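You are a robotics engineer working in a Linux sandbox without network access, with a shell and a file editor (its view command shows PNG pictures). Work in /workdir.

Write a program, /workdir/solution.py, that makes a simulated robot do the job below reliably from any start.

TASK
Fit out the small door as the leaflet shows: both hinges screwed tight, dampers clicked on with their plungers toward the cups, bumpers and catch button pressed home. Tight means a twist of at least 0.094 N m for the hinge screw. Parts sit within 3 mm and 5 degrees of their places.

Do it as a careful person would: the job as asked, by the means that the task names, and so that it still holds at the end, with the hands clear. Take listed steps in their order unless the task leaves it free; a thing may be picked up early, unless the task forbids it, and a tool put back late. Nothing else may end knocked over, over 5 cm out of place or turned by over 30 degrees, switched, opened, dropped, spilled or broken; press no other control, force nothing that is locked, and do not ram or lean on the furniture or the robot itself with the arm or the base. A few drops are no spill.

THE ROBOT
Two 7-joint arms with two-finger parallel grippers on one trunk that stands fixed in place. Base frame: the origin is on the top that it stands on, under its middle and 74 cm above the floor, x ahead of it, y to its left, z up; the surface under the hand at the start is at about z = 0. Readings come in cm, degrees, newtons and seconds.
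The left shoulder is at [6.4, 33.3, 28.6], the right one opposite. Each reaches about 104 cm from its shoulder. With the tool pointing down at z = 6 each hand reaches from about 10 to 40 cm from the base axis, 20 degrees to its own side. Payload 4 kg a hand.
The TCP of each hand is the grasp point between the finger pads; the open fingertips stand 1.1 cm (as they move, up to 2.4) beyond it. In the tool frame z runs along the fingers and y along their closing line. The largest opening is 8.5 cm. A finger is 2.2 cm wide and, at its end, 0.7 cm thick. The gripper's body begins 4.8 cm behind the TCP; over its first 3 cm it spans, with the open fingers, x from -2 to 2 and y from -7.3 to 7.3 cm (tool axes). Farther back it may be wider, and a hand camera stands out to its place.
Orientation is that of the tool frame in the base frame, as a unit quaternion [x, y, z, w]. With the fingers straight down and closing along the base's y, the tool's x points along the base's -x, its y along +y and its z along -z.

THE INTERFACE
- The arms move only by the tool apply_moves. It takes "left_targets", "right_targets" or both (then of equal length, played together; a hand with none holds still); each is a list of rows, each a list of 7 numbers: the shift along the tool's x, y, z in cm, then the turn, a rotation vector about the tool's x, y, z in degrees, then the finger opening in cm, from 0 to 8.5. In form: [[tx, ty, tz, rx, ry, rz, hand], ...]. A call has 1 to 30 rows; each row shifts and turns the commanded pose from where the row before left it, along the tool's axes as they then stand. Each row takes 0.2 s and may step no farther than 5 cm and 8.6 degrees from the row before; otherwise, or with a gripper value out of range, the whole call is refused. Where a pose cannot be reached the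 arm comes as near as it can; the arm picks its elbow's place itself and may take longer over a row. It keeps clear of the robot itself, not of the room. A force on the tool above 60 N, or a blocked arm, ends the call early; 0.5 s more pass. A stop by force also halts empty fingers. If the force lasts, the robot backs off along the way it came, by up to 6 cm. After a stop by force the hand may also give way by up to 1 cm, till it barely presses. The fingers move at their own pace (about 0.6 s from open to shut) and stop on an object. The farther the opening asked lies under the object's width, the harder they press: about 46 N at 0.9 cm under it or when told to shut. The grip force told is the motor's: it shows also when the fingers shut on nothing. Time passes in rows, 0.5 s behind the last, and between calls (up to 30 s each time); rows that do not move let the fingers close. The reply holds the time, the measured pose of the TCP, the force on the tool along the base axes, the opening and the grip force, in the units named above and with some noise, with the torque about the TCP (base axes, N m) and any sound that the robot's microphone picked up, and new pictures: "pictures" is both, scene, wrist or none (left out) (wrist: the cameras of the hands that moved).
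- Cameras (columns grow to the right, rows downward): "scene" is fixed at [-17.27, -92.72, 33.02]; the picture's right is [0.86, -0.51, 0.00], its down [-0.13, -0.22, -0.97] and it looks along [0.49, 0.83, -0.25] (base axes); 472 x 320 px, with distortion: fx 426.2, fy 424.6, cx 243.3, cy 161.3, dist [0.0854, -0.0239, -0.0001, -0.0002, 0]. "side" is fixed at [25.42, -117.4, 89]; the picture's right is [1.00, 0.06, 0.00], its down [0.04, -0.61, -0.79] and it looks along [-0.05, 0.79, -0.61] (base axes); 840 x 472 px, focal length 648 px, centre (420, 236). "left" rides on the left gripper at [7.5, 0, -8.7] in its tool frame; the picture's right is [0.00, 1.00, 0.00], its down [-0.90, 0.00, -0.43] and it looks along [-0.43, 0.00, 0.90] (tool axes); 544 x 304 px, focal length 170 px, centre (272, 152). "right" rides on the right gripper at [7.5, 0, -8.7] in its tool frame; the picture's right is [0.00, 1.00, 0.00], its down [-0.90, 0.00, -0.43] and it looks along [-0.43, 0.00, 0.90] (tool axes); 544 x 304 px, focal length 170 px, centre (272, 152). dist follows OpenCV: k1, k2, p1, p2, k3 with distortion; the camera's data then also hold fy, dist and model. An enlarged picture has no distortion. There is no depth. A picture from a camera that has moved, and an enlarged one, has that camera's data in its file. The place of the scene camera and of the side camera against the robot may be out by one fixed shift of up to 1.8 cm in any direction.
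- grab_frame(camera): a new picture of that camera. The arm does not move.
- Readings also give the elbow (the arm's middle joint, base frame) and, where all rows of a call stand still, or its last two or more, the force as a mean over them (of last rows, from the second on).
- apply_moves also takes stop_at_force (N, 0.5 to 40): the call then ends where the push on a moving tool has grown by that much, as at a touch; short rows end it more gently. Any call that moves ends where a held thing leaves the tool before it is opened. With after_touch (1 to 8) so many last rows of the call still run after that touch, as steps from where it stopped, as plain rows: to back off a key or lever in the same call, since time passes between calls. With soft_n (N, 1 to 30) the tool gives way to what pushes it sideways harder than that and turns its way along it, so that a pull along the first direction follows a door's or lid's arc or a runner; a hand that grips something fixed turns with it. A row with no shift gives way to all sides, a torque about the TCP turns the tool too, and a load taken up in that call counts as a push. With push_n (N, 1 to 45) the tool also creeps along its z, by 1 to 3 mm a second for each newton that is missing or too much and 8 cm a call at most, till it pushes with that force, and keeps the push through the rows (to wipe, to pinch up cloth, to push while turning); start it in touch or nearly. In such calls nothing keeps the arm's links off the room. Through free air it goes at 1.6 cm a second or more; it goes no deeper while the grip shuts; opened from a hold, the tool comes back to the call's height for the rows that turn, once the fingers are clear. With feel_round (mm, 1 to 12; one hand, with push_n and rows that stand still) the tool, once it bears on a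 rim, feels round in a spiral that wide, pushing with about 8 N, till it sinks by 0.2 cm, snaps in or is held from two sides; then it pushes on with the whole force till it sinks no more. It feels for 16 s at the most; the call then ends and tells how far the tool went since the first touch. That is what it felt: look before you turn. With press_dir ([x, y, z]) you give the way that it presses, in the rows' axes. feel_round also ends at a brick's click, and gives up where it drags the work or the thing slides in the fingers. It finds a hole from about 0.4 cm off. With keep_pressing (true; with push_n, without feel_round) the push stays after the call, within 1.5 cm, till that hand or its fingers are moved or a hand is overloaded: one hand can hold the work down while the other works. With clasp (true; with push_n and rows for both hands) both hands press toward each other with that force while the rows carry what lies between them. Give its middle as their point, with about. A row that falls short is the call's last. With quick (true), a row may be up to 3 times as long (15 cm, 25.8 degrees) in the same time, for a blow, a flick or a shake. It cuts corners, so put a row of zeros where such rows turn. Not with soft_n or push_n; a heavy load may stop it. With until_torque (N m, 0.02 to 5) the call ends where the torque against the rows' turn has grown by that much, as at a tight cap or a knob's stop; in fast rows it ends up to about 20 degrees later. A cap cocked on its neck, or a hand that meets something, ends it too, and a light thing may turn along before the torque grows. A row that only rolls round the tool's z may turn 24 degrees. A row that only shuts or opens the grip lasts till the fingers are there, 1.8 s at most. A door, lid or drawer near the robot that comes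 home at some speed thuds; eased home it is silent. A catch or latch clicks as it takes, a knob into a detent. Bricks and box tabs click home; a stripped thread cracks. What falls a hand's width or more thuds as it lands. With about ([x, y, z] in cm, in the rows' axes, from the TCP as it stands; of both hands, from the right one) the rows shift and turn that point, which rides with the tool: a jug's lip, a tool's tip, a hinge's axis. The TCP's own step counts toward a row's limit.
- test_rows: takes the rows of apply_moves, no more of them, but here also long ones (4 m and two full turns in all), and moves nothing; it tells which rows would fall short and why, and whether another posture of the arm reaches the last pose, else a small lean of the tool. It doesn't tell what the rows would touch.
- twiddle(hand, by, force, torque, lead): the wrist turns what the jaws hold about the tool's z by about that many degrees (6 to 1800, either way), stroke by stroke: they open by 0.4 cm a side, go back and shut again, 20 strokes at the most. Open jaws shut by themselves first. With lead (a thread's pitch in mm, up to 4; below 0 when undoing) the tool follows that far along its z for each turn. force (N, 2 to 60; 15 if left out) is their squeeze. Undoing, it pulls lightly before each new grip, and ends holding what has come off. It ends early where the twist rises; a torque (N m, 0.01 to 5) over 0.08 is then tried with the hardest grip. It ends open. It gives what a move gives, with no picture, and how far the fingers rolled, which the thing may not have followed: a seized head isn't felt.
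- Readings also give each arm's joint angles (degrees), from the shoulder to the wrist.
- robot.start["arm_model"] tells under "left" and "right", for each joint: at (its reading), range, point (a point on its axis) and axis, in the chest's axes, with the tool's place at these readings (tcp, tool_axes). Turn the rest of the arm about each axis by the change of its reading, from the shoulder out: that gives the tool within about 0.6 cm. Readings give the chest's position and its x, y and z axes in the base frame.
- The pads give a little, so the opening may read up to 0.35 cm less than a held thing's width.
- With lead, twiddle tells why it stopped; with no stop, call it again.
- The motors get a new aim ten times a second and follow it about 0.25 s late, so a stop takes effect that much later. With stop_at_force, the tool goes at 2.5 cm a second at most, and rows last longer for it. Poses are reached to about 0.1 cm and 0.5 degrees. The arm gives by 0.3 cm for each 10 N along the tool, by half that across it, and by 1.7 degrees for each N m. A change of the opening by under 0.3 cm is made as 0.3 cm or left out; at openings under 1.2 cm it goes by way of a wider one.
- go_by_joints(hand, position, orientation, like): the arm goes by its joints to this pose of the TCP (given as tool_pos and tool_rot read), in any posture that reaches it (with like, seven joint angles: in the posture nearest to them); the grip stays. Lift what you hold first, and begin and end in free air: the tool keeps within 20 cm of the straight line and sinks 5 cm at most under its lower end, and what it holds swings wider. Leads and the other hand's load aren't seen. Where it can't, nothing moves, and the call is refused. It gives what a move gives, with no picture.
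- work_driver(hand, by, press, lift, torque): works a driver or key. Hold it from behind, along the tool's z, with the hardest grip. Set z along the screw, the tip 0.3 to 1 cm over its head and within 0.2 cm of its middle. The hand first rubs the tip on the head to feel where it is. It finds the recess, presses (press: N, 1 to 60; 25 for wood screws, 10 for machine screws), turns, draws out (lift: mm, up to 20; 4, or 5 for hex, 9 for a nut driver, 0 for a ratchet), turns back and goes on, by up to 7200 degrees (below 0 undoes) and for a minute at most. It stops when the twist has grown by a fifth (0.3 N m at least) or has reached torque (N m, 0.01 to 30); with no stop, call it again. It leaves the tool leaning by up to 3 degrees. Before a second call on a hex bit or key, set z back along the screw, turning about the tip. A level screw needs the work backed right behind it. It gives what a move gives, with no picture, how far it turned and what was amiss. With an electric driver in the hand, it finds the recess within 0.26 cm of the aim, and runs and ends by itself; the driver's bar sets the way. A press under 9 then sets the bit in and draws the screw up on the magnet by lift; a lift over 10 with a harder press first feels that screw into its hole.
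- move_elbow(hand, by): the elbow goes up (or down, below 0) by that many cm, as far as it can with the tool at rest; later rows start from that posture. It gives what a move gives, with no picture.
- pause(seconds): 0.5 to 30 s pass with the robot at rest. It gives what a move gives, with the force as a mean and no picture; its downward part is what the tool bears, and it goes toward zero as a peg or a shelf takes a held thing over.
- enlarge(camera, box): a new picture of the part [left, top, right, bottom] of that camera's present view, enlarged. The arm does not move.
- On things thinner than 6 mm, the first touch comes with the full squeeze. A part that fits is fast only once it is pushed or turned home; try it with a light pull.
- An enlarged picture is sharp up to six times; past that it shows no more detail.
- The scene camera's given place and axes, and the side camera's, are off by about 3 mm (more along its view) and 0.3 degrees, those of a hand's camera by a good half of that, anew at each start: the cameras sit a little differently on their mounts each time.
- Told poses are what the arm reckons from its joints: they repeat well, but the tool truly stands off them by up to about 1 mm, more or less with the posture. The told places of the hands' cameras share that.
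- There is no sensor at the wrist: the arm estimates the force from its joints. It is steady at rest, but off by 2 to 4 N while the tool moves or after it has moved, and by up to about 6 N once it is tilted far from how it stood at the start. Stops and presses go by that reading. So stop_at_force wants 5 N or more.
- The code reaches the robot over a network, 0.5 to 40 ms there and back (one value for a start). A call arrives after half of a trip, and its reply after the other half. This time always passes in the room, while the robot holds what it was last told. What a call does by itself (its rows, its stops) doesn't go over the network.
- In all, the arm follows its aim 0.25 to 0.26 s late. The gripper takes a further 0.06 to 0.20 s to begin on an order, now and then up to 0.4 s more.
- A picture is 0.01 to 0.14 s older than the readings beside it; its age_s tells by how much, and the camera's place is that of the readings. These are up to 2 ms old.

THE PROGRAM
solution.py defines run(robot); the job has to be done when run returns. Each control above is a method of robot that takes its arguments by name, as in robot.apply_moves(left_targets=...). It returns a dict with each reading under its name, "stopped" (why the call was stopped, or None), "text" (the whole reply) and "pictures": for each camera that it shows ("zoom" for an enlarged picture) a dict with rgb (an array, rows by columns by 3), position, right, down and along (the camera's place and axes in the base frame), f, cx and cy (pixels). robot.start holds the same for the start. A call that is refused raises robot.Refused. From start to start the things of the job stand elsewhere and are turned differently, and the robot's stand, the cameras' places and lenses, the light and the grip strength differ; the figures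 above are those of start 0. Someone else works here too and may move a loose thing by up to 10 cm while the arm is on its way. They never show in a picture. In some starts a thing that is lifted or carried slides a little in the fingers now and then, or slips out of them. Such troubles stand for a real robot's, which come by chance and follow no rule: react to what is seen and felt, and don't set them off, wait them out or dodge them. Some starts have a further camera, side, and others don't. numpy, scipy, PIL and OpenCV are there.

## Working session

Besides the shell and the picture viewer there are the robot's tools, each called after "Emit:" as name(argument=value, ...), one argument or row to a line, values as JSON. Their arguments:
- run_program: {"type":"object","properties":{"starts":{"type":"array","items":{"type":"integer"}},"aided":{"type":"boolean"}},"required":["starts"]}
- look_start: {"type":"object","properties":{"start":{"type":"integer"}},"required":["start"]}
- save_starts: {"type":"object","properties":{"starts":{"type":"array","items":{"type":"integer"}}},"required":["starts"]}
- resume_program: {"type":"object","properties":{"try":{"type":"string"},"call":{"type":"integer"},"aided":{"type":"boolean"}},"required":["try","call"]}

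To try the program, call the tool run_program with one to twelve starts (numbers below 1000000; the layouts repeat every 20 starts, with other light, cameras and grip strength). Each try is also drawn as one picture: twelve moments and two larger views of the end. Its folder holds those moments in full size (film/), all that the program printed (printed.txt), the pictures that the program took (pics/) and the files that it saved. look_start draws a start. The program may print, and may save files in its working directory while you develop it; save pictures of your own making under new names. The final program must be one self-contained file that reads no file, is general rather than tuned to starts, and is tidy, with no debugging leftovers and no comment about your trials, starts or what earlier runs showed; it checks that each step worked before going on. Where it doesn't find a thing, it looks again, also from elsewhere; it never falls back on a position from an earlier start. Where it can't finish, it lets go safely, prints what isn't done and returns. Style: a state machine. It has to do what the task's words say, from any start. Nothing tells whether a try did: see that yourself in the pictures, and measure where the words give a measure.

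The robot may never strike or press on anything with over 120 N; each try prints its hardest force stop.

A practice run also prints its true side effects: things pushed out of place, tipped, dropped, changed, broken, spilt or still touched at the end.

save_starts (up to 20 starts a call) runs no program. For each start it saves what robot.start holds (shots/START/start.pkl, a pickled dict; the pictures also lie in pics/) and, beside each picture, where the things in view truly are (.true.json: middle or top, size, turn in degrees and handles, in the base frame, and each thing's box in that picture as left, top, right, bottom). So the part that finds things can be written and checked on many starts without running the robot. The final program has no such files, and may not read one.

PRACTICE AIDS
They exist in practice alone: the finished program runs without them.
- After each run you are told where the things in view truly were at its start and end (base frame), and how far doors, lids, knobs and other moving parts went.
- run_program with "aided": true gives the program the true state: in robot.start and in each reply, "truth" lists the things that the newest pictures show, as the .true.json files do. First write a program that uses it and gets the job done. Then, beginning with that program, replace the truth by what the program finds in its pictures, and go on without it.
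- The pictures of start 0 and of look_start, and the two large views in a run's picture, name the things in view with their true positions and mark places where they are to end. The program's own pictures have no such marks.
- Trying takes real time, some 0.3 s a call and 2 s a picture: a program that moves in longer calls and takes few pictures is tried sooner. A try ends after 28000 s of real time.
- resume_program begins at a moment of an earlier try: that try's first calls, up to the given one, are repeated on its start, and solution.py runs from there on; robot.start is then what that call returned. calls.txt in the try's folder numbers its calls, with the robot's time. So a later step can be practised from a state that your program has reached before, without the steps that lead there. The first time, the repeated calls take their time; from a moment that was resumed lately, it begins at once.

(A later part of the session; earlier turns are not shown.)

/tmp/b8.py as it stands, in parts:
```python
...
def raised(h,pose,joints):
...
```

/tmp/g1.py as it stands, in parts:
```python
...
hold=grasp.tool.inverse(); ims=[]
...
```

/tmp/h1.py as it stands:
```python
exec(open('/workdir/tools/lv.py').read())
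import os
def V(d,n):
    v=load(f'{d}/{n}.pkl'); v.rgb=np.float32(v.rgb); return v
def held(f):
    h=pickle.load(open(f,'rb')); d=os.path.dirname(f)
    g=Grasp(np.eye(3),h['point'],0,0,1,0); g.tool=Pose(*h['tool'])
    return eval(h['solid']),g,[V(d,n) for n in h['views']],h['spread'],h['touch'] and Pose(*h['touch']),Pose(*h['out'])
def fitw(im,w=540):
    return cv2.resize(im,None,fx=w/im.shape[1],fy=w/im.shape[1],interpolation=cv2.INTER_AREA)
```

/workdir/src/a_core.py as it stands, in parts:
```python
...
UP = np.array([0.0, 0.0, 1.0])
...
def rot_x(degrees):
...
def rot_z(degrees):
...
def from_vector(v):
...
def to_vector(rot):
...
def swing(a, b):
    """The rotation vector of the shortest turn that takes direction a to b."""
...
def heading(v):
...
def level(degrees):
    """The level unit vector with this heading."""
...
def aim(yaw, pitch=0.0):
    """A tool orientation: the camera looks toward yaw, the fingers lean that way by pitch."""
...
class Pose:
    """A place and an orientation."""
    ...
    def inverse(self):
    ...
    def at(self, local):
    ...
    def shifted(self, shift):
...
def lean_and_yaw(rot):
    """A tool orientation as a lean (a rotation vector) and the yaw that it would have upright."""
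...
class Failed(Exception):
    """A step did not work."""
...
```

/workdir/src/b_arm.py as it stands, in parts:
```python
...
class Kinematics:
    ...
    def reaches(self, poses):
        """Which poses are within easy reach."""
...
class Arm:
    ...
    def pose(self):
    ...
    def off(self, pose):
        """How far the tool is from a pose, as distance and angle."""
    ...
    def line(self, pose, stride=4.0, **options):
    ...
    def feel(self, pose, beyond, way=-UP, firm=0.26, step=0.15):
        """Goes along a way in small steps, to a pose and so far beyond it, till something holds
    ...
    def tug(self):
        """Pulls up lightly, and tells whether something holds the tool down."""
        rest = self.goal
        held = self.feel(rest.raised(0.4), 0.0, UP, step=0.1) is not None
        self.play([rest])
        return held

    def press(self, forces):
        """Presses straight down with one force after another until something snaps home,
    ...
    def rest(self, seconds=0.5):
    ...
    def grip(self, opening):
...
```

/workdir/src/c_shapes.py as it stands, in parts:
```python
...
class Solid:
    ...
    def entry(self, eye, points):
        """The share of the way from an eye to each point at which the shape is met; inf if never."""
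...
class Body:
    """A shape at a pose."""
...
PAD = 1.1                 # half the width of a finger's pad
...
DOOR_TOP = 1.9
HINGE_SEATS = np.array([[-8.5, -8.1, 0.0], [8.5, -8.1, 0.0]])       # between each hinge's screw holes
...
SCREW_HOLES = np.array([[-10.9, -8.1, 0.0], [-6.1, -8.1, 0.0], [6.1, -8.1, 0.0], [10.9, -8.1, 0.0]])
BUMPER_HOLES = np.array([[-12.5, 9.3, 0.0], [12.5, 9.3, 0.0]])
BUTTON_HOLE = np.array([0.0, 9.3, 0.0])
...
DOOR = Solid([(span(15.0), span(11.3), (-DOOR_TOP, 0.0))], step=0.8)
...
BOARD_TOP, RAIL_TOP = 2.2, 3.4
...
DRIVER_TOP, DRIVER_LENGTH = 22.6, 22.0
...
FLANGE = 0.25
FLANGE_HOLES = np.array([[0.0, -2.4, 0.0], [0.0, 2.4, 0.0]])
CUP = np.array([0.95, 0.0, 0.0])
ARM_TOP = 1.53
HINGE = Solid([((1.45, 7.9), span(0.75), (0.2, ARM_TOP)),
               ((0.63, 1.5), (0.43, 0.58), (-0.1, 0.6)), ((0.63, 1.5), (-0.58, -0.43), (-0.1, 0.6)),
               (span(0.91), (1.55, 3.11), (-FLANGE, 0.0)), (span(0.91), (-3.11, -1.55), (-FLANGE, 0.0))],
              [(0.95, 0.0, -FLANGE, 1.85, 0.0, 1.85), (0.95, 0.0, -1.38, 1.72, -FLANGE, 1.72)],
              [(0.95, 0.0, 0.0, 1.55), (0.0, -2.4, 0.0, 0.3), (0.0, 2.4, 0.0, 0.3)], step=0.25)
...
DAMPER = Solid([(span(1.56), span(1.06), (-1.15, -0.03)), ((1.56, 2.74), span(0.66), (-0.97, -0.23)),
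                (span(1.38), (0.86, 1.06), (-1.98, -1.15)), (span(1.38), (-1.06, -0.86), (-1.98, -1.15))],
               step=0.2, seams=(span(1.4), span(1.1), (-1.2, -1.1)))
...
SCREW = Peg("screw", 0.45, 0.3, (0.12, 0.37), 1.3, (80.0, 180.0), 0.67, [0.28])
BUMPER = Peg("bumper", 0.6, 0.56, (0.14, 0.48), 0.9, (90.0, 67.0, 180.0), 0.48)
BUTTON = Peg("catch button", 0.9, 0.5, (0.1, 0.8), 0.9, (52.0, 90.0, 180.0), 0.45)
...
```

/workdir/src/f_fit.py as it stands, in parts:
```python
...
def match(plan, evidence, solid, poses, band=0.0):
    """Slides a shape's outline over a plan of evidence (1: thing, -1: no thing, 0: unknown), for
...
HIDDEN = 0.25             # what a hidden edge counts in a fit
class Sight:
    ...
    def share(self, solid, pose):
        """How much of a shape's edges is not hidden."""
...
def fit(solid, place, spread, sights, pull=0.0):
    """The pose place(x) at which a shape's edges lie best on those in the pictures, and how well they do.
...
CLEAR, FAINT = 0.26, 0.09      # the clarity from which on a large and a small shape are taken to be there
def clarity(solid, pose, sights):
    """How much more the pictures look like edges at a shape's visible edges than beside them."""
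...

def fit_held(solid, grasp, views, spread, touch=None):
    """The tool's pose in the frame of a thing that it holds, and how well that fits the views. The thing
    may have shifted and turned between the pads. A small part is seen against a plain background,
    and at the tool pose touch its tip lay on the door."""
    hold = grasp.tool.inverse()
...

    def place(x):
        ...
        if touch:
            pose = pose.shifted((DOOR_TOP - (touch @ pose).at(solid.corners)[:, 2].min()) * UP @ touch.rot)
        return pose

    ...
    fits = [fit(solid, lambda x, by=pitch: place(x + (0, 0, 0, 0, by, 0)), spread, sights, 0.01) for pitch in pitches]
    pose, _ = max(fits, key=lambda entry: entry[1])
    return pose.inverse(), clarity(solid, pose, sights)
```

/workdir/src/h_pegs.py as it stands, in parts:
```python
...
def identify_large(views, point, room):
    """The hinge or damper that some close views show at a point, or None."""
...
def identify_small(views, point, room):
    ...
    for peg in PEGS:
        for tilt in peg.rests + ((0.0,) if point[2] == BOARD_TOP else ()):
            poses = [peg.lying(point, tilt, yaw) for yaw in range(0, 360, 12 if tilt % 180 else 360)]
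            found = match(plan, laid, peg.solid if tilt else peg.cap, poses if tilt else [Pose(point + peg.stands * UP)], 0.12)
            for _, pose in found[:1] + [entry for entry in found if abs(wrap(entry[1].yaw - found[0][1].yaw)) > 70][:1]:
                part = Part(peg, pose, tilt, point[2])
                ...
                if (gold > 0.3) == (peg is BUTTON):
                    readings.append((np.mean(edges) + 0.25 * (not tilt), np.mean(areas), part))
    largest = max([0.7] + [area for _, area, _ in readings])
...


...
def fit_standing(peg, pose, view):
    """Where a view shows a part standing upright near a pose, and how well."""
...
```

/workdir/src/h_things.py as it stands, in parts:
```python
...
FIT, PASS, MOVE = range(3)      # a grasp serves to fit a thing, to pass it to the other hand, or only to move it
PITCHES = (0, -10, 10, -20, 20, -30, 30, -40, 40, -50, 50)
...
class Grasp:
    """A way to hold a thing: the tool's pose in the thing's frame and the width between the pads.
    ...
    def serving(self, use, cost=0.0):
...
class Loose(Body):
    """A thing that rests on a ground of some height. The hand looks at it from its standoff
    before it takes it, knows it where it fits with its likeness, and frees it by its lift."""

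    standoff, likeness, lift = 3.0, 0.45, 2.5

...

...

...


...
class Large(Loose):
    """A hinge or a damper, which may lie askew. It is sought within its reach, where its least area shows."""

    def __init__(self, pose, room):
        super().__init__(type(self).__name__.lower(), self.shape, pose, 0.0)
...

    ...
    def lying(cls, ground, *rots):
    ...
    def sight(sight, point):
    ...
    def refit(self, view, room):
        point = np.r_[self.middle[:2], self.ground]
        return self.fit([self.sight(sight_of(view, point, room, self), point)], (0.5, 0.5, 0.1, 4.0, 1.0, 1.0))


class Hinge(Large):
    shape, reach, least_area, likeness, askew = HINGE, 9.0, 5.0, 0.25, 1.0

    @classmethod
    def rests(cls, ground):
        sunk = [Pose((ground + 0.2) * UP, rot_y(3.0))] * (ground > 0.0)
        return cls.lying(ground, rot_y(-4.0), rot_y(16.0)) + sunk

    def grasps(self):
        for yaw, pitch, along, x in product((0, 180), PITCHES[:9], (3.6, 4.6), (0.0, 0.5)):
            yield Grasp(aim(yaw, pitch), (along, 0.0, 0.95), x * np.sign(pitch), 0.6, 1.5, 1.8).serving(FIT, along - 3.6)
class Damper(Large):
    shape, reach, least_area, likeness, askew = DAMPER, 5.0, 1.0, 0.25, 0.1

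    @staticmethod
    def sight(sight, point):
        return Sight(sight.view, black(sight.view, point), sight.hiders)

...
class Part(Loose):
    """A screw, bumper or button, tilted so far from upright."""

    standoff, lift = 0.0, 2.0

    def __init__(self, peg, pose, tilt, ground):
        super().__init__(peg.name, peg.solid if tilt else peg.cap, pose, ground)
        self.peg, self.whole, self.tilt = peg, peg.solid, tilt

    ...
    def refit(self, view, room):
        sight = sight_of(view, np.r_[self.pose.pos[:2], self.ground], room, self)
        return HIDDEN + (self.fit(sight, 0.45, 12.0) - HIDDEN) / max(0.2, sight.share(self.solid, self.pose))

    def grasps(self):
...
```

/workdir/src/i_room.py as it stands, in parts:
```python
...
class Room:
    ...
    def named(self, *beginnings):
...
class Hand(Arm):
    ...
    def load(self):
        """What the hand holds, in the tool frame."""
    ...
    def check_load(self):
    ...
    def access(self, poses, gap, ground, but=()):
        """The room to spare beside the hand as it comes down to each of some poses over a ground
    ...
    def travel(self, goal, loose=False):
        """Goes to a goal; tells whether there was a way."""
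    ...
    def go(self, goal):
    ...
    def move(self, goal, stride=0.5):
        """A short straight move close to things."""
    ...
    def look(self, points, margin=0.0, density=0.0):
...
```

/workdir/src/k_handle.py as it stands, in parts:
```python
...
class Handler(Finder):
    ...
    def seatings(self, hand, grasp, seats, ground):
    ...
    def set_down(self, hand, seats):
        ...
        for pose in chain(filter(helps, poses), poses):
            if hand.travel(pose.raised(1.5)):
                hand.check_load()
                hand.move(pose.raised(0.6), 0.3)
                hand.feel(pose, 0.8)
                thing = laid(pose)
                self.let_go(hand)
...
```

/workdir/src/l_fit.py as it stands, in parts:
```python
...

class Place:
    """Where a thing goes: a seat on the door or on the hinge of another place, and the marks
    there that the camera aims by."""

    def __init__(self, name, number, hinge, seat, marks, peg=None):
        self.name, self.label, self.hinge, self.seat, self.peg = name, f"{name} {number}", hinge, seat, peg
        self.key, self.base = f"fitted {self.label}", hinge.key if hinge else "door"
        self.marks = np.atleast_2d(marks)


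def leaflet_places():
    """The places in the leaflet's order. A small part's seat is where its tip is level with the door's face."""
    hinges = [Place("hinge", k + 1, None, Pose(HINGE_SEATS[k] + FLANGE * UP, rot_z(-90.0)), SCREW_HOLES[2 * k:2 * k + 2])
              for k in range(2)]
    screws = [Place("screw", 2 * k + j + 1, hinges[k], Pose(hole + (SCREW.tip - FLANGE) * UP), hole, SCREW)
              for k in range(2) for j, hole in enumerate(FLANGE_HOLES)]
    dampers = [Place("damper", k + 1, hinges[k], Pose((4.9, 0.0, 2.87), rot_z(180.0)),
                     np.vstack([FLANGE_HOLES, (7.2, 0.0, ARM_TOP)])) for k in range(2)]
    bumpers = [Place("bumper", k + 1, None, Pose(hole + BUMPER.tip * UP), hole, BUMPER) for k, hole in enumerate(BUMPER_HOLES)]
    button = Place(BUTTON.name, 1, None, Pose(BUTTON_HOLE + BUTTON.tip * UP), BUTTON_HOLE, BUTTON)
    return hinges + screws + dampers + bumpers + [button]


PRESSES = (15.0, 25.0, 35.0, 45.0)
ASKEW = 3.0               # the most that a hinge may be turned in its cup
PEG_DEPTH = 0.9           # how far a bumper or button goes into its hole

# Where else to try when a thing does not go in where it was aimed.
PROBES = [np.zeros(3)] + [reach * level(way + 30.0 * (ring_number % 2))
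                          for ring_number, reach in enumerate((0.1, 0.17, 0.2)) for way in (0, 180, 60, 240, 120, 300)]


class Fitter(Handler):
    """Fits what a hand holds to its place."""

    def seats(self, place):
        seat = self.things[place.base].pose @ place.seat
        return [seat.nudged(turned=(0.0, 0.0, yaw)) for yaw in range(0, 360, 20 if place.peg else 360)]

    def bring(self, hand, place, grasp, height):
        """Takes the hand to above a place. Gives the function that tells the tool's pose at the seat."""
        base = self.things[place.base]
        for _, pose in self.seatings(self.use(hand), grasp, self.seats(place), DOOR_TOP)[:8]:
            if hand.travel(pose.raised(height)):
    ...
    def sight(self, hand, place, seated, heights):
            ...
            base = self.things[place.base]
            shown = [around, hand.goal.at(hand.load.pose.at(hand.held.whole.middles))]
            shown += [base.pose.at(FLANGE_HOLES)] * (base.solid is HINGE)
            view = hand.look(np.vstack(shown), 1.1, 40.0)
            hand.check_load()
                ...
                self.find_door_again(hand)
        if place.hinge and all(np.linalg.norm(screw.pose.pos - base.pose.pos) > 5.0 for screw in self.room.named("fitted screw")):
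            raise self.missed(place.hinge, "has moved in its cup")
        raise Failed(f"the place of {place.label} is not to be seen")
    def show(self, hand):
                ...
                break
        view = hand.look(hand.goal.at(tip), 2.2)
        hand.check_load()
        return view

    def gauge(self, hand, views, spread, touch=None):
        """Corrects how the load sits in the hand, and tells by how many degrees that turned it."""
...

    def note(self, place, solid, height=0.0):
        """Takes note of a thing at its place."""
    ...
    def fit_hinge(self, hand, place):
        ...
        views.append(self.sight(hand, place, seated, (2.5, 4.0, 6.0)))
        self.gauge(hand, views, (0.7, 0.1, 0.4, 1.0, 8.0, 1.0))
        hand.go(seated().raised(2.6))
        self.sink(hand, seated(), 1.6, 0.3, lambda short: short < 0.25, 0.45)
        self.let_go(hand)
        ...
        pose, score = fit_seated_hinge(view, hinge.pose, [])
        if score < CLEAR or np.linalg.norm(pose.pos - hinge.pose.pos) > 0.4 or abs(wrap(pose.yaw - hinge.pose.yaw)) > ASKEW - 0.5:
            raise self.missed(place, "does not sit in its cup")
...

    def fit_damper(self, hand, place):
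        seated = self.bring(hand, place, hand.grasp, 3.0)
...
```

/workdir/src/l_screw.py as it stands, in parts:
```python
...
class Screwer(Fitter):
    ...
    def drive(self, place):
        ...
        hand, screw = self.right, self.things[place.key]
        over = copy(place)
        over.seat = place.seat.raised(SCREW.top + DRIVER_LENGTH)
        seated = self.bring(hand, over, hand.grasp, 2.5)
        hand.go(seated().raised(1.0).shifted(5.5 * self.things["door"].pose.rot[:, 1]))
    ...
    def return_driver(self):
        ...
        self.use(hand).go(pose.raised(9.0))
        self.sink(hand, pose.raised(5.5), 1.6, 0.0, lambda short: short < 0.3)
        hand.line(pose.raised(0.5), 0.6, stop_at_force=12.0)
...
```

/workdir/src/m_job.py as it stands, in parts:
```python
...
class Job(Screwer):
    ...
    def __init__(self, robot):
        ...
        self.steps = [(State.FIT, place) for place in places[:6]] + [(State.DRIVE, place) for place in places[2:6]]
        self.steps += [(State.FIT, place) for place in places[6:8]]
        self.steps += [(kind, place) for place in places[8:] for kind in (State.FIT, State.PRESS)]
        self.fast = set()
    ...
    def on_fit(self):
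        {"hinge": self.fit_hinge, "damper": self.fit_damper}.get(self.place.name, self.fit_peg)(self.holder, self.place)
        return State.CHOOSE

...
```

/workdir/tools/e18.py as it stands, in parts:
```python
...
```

View /workdir/view/a.png

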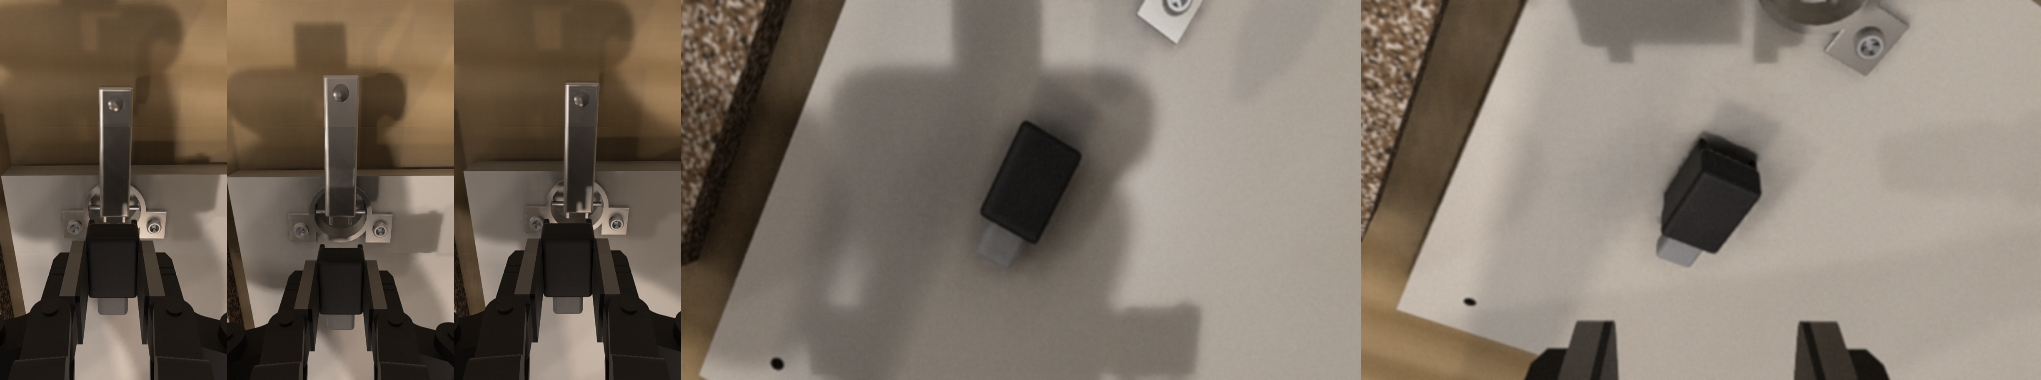

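```bash
cd /workdir; cat > /tmp/c3.py <<'E'
exec(open('/workdir/tools/off.py').read())
job=ck('037_start86',272); vs=[W('037_start86',n) for n in (268,272)]
t=identify_large(vs,np.array([34.64,17.93,0.]),job.room)
print(t.name,t.pose.pos,t.pose.rot.round(2).tolist(),t.ground)
pickle.dump((t.pose.pos,t.pose.rot),open('/tmp/h86.pkl','wb'))
mont([draw(v,[Body(t.solid,t.pose),job.things['hinge board']],t.middle,7,520) for v in vs],2)
E
python3 /tmp/c3.py
```

```text
hinge [36.92 18.26  2.07] [[-0.96, 0.11, -0.24], [-0.04, -0.96, -0.26], [-0.26, -0.24, 0.93]] 0.0
```

View /workdir/view/a.png

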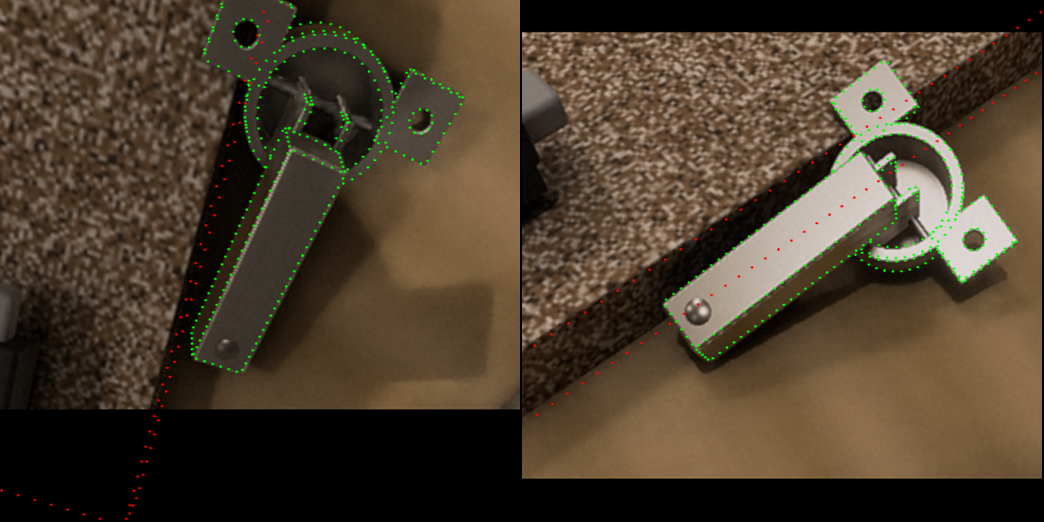

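```bash
cd /workdir; cp -r src /tmp/src_037; cat > /tmp/e1.py <<'E'
exec(open('/workdir/tools/ed.py').read())
sub('b_arm.py','''        rest = self.goal
        held = self.feel(rest.raised(0.4), 0.0, UP, step=0.1) is not None
        self.play([rest])
        return held
''','''        return self.feel(self.goal.raised(0.35), 0.0, UP, step=0.1) is not None
''')
cut('f_fit.py','def fit_held(','ZZZZ_END','') if False else None
sub('f_fit.py','''may have shifted and turned between the pads. A small part is seen against a plain background,
    and at the tool pose touch its tip lay on the door."""''','''may have shifted and turned between the pads. Touch is a tool pose at which its lowest point is
    at height 0; with that, the views have to show it against a plain background."""''')
sub('f_fit.py','''pose.shifted((DOOR_TOP - (touch @ pose).at(solid.corners)[:, 2].min()) * UP @ touch.rot)''','''pose.shifted(-(touch @ pose).at(solid.corners)[:, 2].min() * UP @ touch.rot)''')
sub('f_fit.py','''    pose, _ = max(fits, key=lambda entry: entry[1])
    return pose.inverse(), clarity(solid, pose, sights)''','''    pose, _ = max(fits, key=lambda entry: entry[1] + clarity(solid, entry[0], sights)
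                  - 0.003 * np.linalg.norm(to_vector(entry[0].rot @ hold.rot.T)))
    return pose.inverse(), clarity(solid, pose, sights)''')

# things
sub('h_things.py','''    before it takes it, knows it where it fits with its likeness, and frees it by its lift."""
''','''    before it takes it, knows it where it fits with its likeness, and frees it by its lift.
    Its play tells how far it may shift and turn between the pads."""
''')
sub('h_things.py','''    """A hinge or a damper, which may lie askew. It is sought within its reach, where its least area shows."""
''','''    """A hinge or a damper, which may lie askew. It is sought within its reach, where its least area shows.
    Each of its handles is a point, the axis along which the fingers close on it, and the width there."""
''')
sub('h_things.py','''(0.5, 0.5, 0.1, 4.0, 1.0, 1.0))

''','''(0.5, 0.5, 0.1, 4.0, 1.0, 1.0))

    def awkward_grasps(self):
        """Shallow grasps by any handle, with the fingers hardly opened, for a thing in a tight corner."""
        for (point, axis, width), side in product(self.handles, (-1, 1)):
            across = side * self.pose.rot[:, axis]
            tilt = self.pose.rot.T @ from_vector(swing(level(heading(across)), across))
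            for pitch, roll, depth, slack in product(PITCHES[:9], (0, -12, 12), (-0.1, 0.3), (0.6, 1.2)):
                if abs(across[2]) < 0.7:
                    rot = tilt @ aim(heading(across) - 90.0, pitch) @ rot_x(roll)
                    yield Grasp(rot, point, 0.0, depth, width, slack).serving(MOVE, 3.0 + 0.1 * abs(roll) - depth - slack)

''')
sub('h_things.py','''HINGE, 9.0, 5.0, 0.25, 1.0
''','''HINGE, 9.0, 5.0, 0.25, 1.0
    play = 0.7, 0.1, 0.4, 1.0, 8.0, 1.0
    handles = [((along, 0.0, 0.87), 1, 1.5) for along in (3.0, 4.2, 5.4, 6.8)] + [((0.0, 0.0, -0.6), 1, 6.22)]
''')
sub('h_things.py','''DAMPER, 5.0, 1.0, 0.25, 0.1
''','''DAMPER, 5.0, 1.0, 0.25, 0.1
    play = 0.6, 0.1, 0.01, 1.0, 8.0, 1.0
    handles = [((along, 0.0, -0.6), 1, 2.2) for along in (-1.4, 0.0, 1.4)]
    handles += [((0.6, 0.0, -0.6), 0, 4.4), ((0.0, 0.0, -1.0), 2, 2.0), ((2.9, 0.0, -0.6), 1, 1.32), ((2.9, 0.0, -0.6), 2, 0.74)]
''')
sub('h_things.py','''    """A screw, bumper or button, tilted so far from upright."""

    standoff, lift = 0.0, 2.0

    def __init__(self, peg, pose, tilt, ground):
        super().__init__(peg.name, peg.solid if tilt else peg.cap, pose, ground)
''','''    """A screw, bumper or button, tilted so far from upright. Of one that stands in a hole, only the cap shows."""

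    standoff, lift = 0.0, 2.0
    play = 0.5, 0.08, 0.01, 7.0, 10.0, 0.1

    def __init__(self, peg, pose, tilt, ground):
        in_hole = not tilt and pose.pos[2] - ground < peg.tip - 0.2
        super().__init__(peg.name, peg.cap if in_hole else peg.solid, pose, ground)
''')
sub('h_things.py','''        return HIDDEN + (self.fit(sight, 0.45, 12.0) - HIDDEN) / max(0.2, sight.share(self.solid, self.pose))
''','''        share = sight.share(self.solid, self.pose)
        return HIDDEN + (self.fit(sight, 0.45, 12.0) - HIDDEN) / share if share > 0.2 else self.likeness
''')
sub('h_pegs.py','''        for tilt in peg.rests + ((0.0,) if point[2] == BOARD_TOP else ()):
            poses = [peg.lying(point, tilt, yaw) for yaw in range(0, 360, 12 if tilt % 180 else 360)]
            found = match(plan, laid, peg.solid if tilt else peg.cap, poses if tilt else [Pose(point + peg.stands * UP)], 0.12)
''','''        for tilt in peg.rests + ((0.0,) if point[2] > 0.0 else ()):
            in_board = not tilt and point[2] == BOARD_TOP
            poses = [peg.lying(point, tilt, yaw) for yaw in range(0, 360, 12 if tilt % 180 else 360)]
            solid, poses = (peg.cap, [Pose(point + peg.stands * UP)]) if in_board else (peg.solid, poses)
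            found = match(plan, laid, solid, poses, 0.12)
''')
sub('h_pegs.py','0.25 * (not tilt)','0.25 * in_board')
sub('k_handle.py','''            if hand.travel(pose.raised(1.5)):
                hand.check_load()
                hand.move(pose.raised(0.6), 0.3)
                hand.feel(pose, 0.8)
''','''            if hand.travel(pose.raised(thing.lift - 0.6)):
                hand.check_load()
                hand.feel(pose, 1.0, step=0.2)
''')

# fitting
cut('l_fit.py','class Place:','class Fitter(','''class Place:
    """Where a thing goes: a seat on the door or on the hinge of another place, the marks there
    that the camera aims by, and the step from the seat to a face that the thing can be tapped on."""

    def __init__(self, name, number, hinge, seat, marks, tap=None, peg=None):
        self.name, self.label, self.hinge, self.seat, self.tap, self.peg = name, f"{name} {number}", hinge, seat, tap, peg
        self.key, self.base = f"fitted {self.label}", hinge.key if hinge else "door"
        self.marks, self.yaws = np.atleast_2d(marks), range(0, 360, 20 if peg else 360)

    def above(self, height):
        """The place for a tool that works so high above the seat, and may be turned any way."""
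        twin = copy(self)
        twin.seat, twin.yaws = self.seat.raised(height), range(0, 360, 20)
        return twin


def leaflet_places():
    """The places in the leaflet's order. A small part's seat is where its tip is level with the door's face."""
    def in_door(peg, number, hole):
        return Place(peg.name, number, None, Pose(hole + peg.tip * UP), hole, (0.0, -1.9, 0.0), peg)

    hinges = [Place("hinge", k + 1, None, Pose(HINGE_SEATS[k] + FLANGE * UP, rot_z(-90.0)), SCREW_HOLES[2 * k:2 * k + 2])
              for k in range(2)]
    screws = [Place("screw", 2 * k + j + 1, hinges[k], Pose(hole + (SCREW.tip - FLANGE) * UP),
                    [hole, hole, -hole, CUP], (-1.9, 0.0, 0.0), SCREW) for k in range(2) for j, hole in enumerate(FLANGE_HOLES)]
    dampers = [Place("damper", k + 1, hinges[k], Pose((4.9, 0.0, 2.87), rot_z(180.0)),
                     [*FLANGE_HOLES, (7.2, 0.0, ARM_TOP)], (0.0, 0.96, 0.64)) for k in range(2)]
    bumpers = [in_door(BUMPER, k + 1, hole) for k, hole in enumerate(BUMPER_HOLES)]
    return hinges + screws + dampers + bumpers + [in_door(BUTTON, 1, BUTTON_HOLE)]


PRESSES = (15.0, 25.0, 35.0, 45.0)
ASKEW = 9.0               # the most that a loose hinge may be turned in its cup
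PEG_DEPTH = 0.9           # how far a bumper or button goes into its hole
CLICK = 0.15              # how far above its home a push fit begins to hold


def round_about(pose):
    """A tool pose, and where else to try when a thing does not go in there; first along the closing line."""
    across = heading(pose.rot[:, 1])
    return [pose] + [pose.shifted(reach * level(across + way + 30.0 * (number % 2)))
                     for number, reach in enumerate((0.1, 0.17, 0.2)) for way in (0, 180, 60, 240, 120, 300)]


''')
sub('l_fit.py','for yaw in range(0, 360, 20 if place.peg else 360)]','for yaw in place.yaws]')
sub('l_fit.py','''            shown += [base.pose.at(FLANGE_HOLES)] * (base.solid is HINGE)
''','')
sub('l_fit.py','''            base = self.things[place.base]
            shown = [around''','''            shown = [around''')
sub('l_fit.py','''        if place.hinge and all(np.linalg.norm(screw.pose.pos - base.pose.pos) > 5.0 for screw in self.room.named("fitted screw")):
''','''        screws = self.room.named("fitted screw")
        if place.hinge and all(np.linalg.norm(screw.pose.pos - marks.mean(0)) > 8.0 for screw in screws):
''')
sub('l_fit.py','''        view = hand.look(hand.goal.at(tip), 2.2)
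''','''        view = hand.look(hand.goal.at(hand.load.pose.at(hand.held.whole.corners)), 1.4)
''')
cut('l_fit.py','    def gauge(self','    def note(self','''    def gauge(self, hand, views, touch=None):
        """Corrects how the load sits in the hand, and tells by how many degrees that turned it."""
        tool, score = fit_held(hand.held.whole, hand.grasp, views, hand.held.play, touch)
        if score < (FAINT if isinstance(hand.held, Part) else CLEAR):
            raise Failed(f"the {hand.held.name} does not sit in the hand as it should")
        turned = np.linalg.norm(to_vector(tool.rot.T @ hand.grasp.tool.rot))
        hand.grasp.tool = tool
        return turned

    def take_aim(self, hand, place):
        """Brings the load above its place, and gives the tool's pose at the seat. A tap tells how low the load reaches."""
        seated = self.bring(hand, place, hand.grasp, 2.5)
        for _ in range(3):
            self.sight(hand, place, seated, (1.3, 2.2, 3.5))
            tap = seated().shifted(self.things[place.base].pose.rot @ place.tap)
            face = (tap @ hand.load.pose).at(hand.held.whole.corners)[:, 2].min()
            hand.go(tap.raised(1.4))
            hand.move(tap.raised(0.7), 0.35)
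            if hand.feel(tap, 0.8) is None:
                raise Failed(f"the {hand.held.name} does not stand out of the fingers")
            touch = hand.touch.raised(-face)
            hand.move(hand.goal.raised(1.5))
            if self.gauge(hand, [self.show(hand)], touch) < 6.0:
                break
        hand.go(seated().raised(1.8))
        return seated()

    def sink(self, hand, pose, above, beyond, proud, firm=0.26):
        """Lowers the load from above a pose, and then round about, until it stops
        less than so proud of the pose. Gives the pose at which it did."""
        for probe in round_about(pose):
            hand.move(probe.raised(above))
            short = hand.feel(probe, beyond, firm=firm)
            hand.check_load()
            if short is None or short < proud:
                return probe
            hand.move(Pose(np.r_[hand.goal.pos[:2], max(pose.pos[2] + above, hand.goal.pos[2] + 0.2)], pose.rot))
        raise Failed(f"the {hand.held.name} does not go in")

''')
sub('l_fit.py','self.gauge(hand, views, (0.7, 0.1, 0.4, 1.0, 8.0, 1.0))','self.gauge(hand, views)')
sub('l_fit.py','1.6, 0.3, lambda short: short < 0.25, 0.45)','1.6, 0.3, 0.25, 0.45)')
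sub('l_fit.py','> ASKEW - 0.5:','> ASKEW / 2:')
s=open('/workdir/src/l_fit.py').read()
s=s[:s.index('    def fit_damper(')]+'''    def fit_screw(self, hand, place):
        """Sets a screw through the flange into the hole below, till its thread holds it against a tug.
        Where the hinge has turned in its cup, the stem draws it square."""
        pose = self.sink(hand, self.take_aim(hand, place), 0.75, 0.2, 0.13)
        squaring = (self.seats(place.hinge)[0] @ place.seat).pos - self.seats(place)[0].pos
        for probe in round_about(pose.shifted(squaring)):
            if hand.tug():
                self.let_go(hand)
                return self.note(place, SCREW.solid)
            self.sink(hand, pose, 0.6, 0.2, 0.13)
            hand.line(Pose(np.r_[probe.pos[:2], hand.goal.pos[2]], probe.rot), 0.1)
            hand.feel(probe, 0.2, step=0.1)
            pose = probe
        raise Failed("the screw does not take hold")

    def fit_damper(self, hand, place):
        """Sets a damper astride its hinge's arm."""
        self.sink(hand, self.take_aim(hand, place), 1.1, 0.0, 0.33)
        self.let_go(hand)
        self.note(place, DAMPER, CLICK)

    def fit_peg(self, hand, place):
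        """Sets a bumper or button in its hole."""
        self.sink(hand, self.take_aim(hand, place).raised(-0.6), 1.05, 0.0, 0.3)
        self.let_go(hand)
        body = self.note(place, place.peg.solid, CLICK - PEG_DEPTH)
        if fit_standing(place.peg, body.pose, hand.look(body.pose.pos, 2.2))[1] < FAINT:
            raise self.missed(place, "does not stand in its hole")

    def press_home(self, place):
        """Presses a damper, bumper or button home with the shut fingertips. One that does not go home counts as loose again."""
        top = place.above((place.peg.top - PEG_DEPTH if place.peg else 0.0) + 0.6)
        ways = [(cost + 0.2 * pitch, hand, tips) for pitch in (0.0, 15.0, 30.0) for hand in self.hands
                for tips in [Grasp(aim(0.0, pitch), np.zeros(3), -PAD * np.sign(pitch), 0.0, 0.0, 0.0)]
                for cost, _ in self.seatings(hand, tips, self.seats(top), DOOR_TOP) or [(99.0, None)]]
        _, hand, tips = min(ways, key=lambda way: way[0])
        hand.grip(0.0)
        home = self.bring(hand, top, tips, 1.5)().raised(-0.6)
        hand.move(home.raised(1.0))
        if hand.feel(home, 0.3) is None:
            hand.move(home.raised(2.5))
            raise self.missed(place, "is not at its place")
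        at_home = hand.press(PRESSES) or hand.pose.pos[2] - home.pos[2] < CLICK / 2
        hand.move(hand.goal.raised(2.5))
        if not at_home:
            pose = self.things.pop(place.key).pose
            self.room.loose.append(Part(place.peg, pose, 0.0, DOOR_TOP) if place.peg else Damper(pose, self.room))
            raise Failed(f"{place.label} does not go home")
'''
open('/workdir/src/l_fit.py','w').write(s)
sub('l_screw.py','''        over = copy(place)
        over.seat = place.seat.raised(SCREW.top + DRIVER_LENGTH)
''','''        over = place.above(SCREW.top + DRIVER_LENGTH)
''')
sub('l_screw.py','1.6, 0.0, lambda short: short < 0.3)','1.6, 0.0, 0.3)')
sub('m_job.py','''        self.steps += [(State.FIT, place) for place in places[6:8]]
        self.steps += [(kind, place) for place in places[8:] for''','''        self.steps += [(kind, place) for place in places[6:] for''')
sub('m_job.py','''        {"hinge": self.fit_hinge, "damper": self.fit_damper}.get(self.place.name, self.fit_peg)(self.holder, self.place)
''','''        fitters = {"hinge": self.fit_hinge, "screw": self.fit_screw, "damper": self.fit_damper}
        fitters.get(self.place.name, self.fit_peg)(self.holder, self.place)
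''')
E
python3 /tmp/e1.py; python3 tools/undef.py; cat tools/ed.py; cat /tmp/b8.py
```

```text
undefined: []
unused: []
long lines: 4 lines 2631
def sub(f,a,b,n=1):
    f='/workdir/src/'+f; s=open(f).read(); assert s.count(a)>=1,(f,a); assert n!=1 or s.count(a)==1,('ambiguous',f,a); open(f,'w').write(s.replace(a,b))
def cut(f,a,b,new):
    f='/workdir/src/'+f; s=open(f).read(); i=s.index(a); j=s.index(b,i+1) if b else len(s); open(f,'w').write(s[:i]+new+s[j:])
exec(open('/workdir/tools/off.py').read())
import time
rng=np.random.default_rng(int(sys.argv[1])); bad=0; n=0; ng=0; T=0
def put(h,pose,joints):
    h.goal=pose; h.reply=dict(h.reply); h.reply[f'{h.name}_tool_pos']=pose.pos; h.reply[f'{h.name}_tool_rot']=Rotation.from_matrix(pose.rot).as_quat(); h.reply[f'{h.name}_joint angles']=joints
    h.reply[f'{h.name}_elbow']=h.kin.posture([pose])[2][0]
def raised(h,pose,joints):
    P=h.kin.posture([pose])[0][:,0]; k=int(P[0,5]*joints[5]<0); q=P[k].copy()
    return q if np.all(abs(q)<h.kin.high) and np.abs(q-joints).max()<90 and abs(joints[2])>25 else joints
for run in ('031_start8','031_start13','031_start17','031_start2'):
    j=restore(None,sorted(glob.glob(R(run)+"/ck_*.pkl"))[0]); j.things['driver']=Driver(j.things['driver'].pose)
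    for h in j.hands: put(h,h.home,h.kin.posture([h.home])[0][0,0]); h.opening=2.0; h.trail=[]; h.reply[f'{h.name}_finger_gap']=2.0
    for k in range(22):
        h=j.hands[k%2]
        while True:
            p=Pose([rng.uniform(10,46),-h.side*rng.uniform(-50,30),rng.uniform(4,12)],aim(rng.uniform(0,360),rng.choice([0,0,20,-20,40,-40,50,-50])))
            if h.kin.reaches([p])[0] and h.spare([p])[0]>0.5: break
        t=time.process_time(); legs=h.way_to(p,False); n+=1
        if legs is None: ng+=1; print('no way to',h.name,p.pos,lean_and_yaw(p.rot)[0].round(),round(lean_and_yaw(p.rot)[1]),h.kin.posture([p])[0][:,0].round().tolist(), h.strain([p]).round(1)); continue
        put(h,p,raised(h,p,legs[-1][1]))
        if h.way_to(h.home,False) is None and h.way_to(h.home,True) is None: bad+=1; print('STUCK',h.name,p.pos,lean_and_yaw(p.rot)[0].round(),round(lean_and_yaw(p.rot)[1]),h.joints.round())
        T+=time.process_time()-t
        put(h,h.home,h.kin.posture([h.home])[0][0,0])
print(n,'no way',ng,'stuck',bad,'time',T/n)
```

```bash
cd /workdir; python3 - <<'E'
exec(open('/workdir/tools/ed.py').read())
sub('l_fit.py','-PAD * np.sign(pitch)','PAD * np.sign(pitch)')
E
cat > /tmp/c4.py <<'E'
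exec(open('/workdir/tools/off.py').read())
import time
job=ck('037_start86',272); t=Hinge(Pose(*pickle.load(open('/tmp/h86.pkl','rb'))),job.room); job.room.loose.append(t)
P=leaflet_places(); t0=time.time()
for c,h,g in islice(job.ways_to_take(t,job.seats(P[1])),4):
    p=t.pose@g.tool; print(round(c,1),h.name,_short(g),g.point,g.opening,lean_and_yaw(p.rot),h.access([p],g.opening,0,[t]))
print(time.time()-t0)
sys.path.insert(0,'/workdir/tools'); os.chdir('/workdir'); from truth import things
job=ck('037_start86',200)
for k in [k for k in job.things if k!='door']: del job.things[k]
job.room.loose.clear()
for n in range(20):
    d=[x for x in things(n) if x['name'].startswith('small door')][0]
    job.things['door']=Body(DOOR,Pose([*d['centre'][:2],1.9],rot_z(d['yaw'])))
    for p in P[:2]: job.note(p,HINGE)
    out=[]
    for place in P[6:]:
        top = place.above((place.peg.top - PEG_DEPTH if place.peg else 0.0) + 0.6)
        ways = [(cost + 0.2 * pitch, hand.name[0], pitch) for pitch in (0.0, 15.0, 30.0) for hand in job.hands
                for tips in [Grasp(aim(0.0, pitch), np.zeros(3), PAD * np.sign(pitch), 0.0, 0.0, 0.0)]
                for cost, _ in job.seatings(hand, tips, job.seats(top), DOOR_TOP) or [(99.0, None)]]
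        c,h,p=min(ways); out.append(f'{h}{p:.0f}:{c:.1f}')
    print(n,d['centre'][:2],d['yaw'],out)
E
python3 /tmp/c4.py
```

```text
13.7 left Mw6.2c1.9 [ 0.   0.  -0.6] 7.42 (array([13.95,  1.58, -0.  ]), 6.45833809685219) [0.52]
13.7 left Mw1.5c1.9 [3.   0.   0.87] 2.7 (array([13.95,  1.58, -0.  ]), -173.54166190314783) [0.38]
13.9 left Mw6.2c1.9 [ 0.   0.  -0.6] 7.42 (array([14.94, -8.47,  0.  ]), -174.77613984697388) [0.32]
13.9 left Mw6.2c1.9 [ 0.   0.  -0.6] 7.42 (array([12.67, 11.6 , -0.  ]), 7.692816040678211) [0.32]
1.1030983924865723
0 [30.7, -7.3] 90.0 ['r0:0.3', 'l0:0.3', 'l0:0.4', 'l0:0.3', 'r0:0.3']
1 [31.0, -2.8] -89.0 ['l0:0.3', 'r0:0.2', 'l0:0.3', 'r0:0.3', 'r0:0.3']
2 [28.5, -0.7] -96.0 ['l0:0.3', 'r0:0.3', 'l0:0.3', 'r0:0.3', 'r0:0.3']
3 [27.3, -0.6] -92.0 ['l0:0.3', 'r0:0.3', 'l0:0.3', 'r0:0.3', 'r0:0.3']
4 [25.7, 5.6] -174.0 ['l0:0.2', 'r0:0.4', 'r0:0.3', 'r0:0.3', 'r0:0.3']
5 [36.2, -1.8] -90.0 ['l0:0.3', 'r0:0.3', 'l0:0.3', 'r0:0.3', 'r0:0.3']
6 [25.7, -1.2] -12.0 ['l0:0.6', 'r0:0.2', 'r0:0.4', 'l0:0.3', 'l0:0.3']
7 [37.6, 1.4] -93.0 ['l0:0.3', 'r0:0.3', 'l0:0.3', 'r0:0.3', 'l0:0.3']
8 [29.0, 1.4] 12.0 ['r0:0.2', 'r0:0.3', 'l0:0.3', 'l0:0.3', 'l0:0.3']
9 [36.2, 1.0] -82.0 ['l0:0.3', 'r0:0.3', 'l0:0.3', 'r0:0.3', 'l0:0.3']
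10 [29.2, 1.4] 178.0 ['l0:0.3', 'r0:0.4', 'r0:0.3', 'r0:0.3', 'r0:0.3']
11 [29.8, 0.5] -83.0 ['l0:0.3', 'r0:0.3', 'l0:0.3', 'r0:0.3', 'l0:0.3']
12 [30.3, -3.0] 173.0 ['l0:0.3', 'l0:0.3', 'r0:0.3', 'l0:0.4', 'r0:0.3']
13 [32.6, 5.6] -93.0 ['r0:0.4', 'r0:0.3', 'l0:0.3', 'r0:0.3', 'l0:0.3']
14 [31.1, -2.2] 1.0 ['r0:0.2', 'r0:0.3', 'l0:0.3', 'l0:0.3', 'l0:0.3']
15 [20.2, 5.8] 92.0 ['r0:0.3', 'l0:0.3', 'r0:0.3', 'r15:4.0', 'l0:1.3']
16 [33.3, 1.1] -90.0 ['l0:0.3', 'r0:0.3', 'l0:0.3', 'r0:0.3', 'l0:0.3']
17 [31.3, -9.5] -93.0 ['r0:0.3', 'l0:0.4', 'l0:0.3', 'r0:0.2', 'r0:0.3']
18 [32.0, -10.8] -153.0 ['l0:0.3', 'r0:0.3', 'r0:0.3', 'l0:0.4', 'r0:0.2']
19 [30.1, -12.9] -167.0 ['l0:0.3', 'r0:0.3', 'r0:0.3', 'l0:0.4', 'r0:0.2']
```

```bash
cd /workdir; python3 - <<'E'
exec(open('/workdir/tools/ed.py').read())
sub('h_things.py','''                    yield Grasp(rot, point, 0.0, depth, width, slack).serving(MOVE, 3.0 + 0.1 * abs(roll) - depth - slack)
''','''                    cost = 3.0 + 0.1 * (abs(roll) + width) - depth - slack
                    yield Grasp(rot, point, 0.0, depth, width, slack).serving(MOVE, cost)
''')
E
cat >> tools/dbg.py <<'E'
trace(Fitter, 'sink', args=False)
E
tools/mk tools/e18.py; python3 tools/undef.py
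```

```text
undefined: []
unused: []
long lines: 4 lines 2632
```

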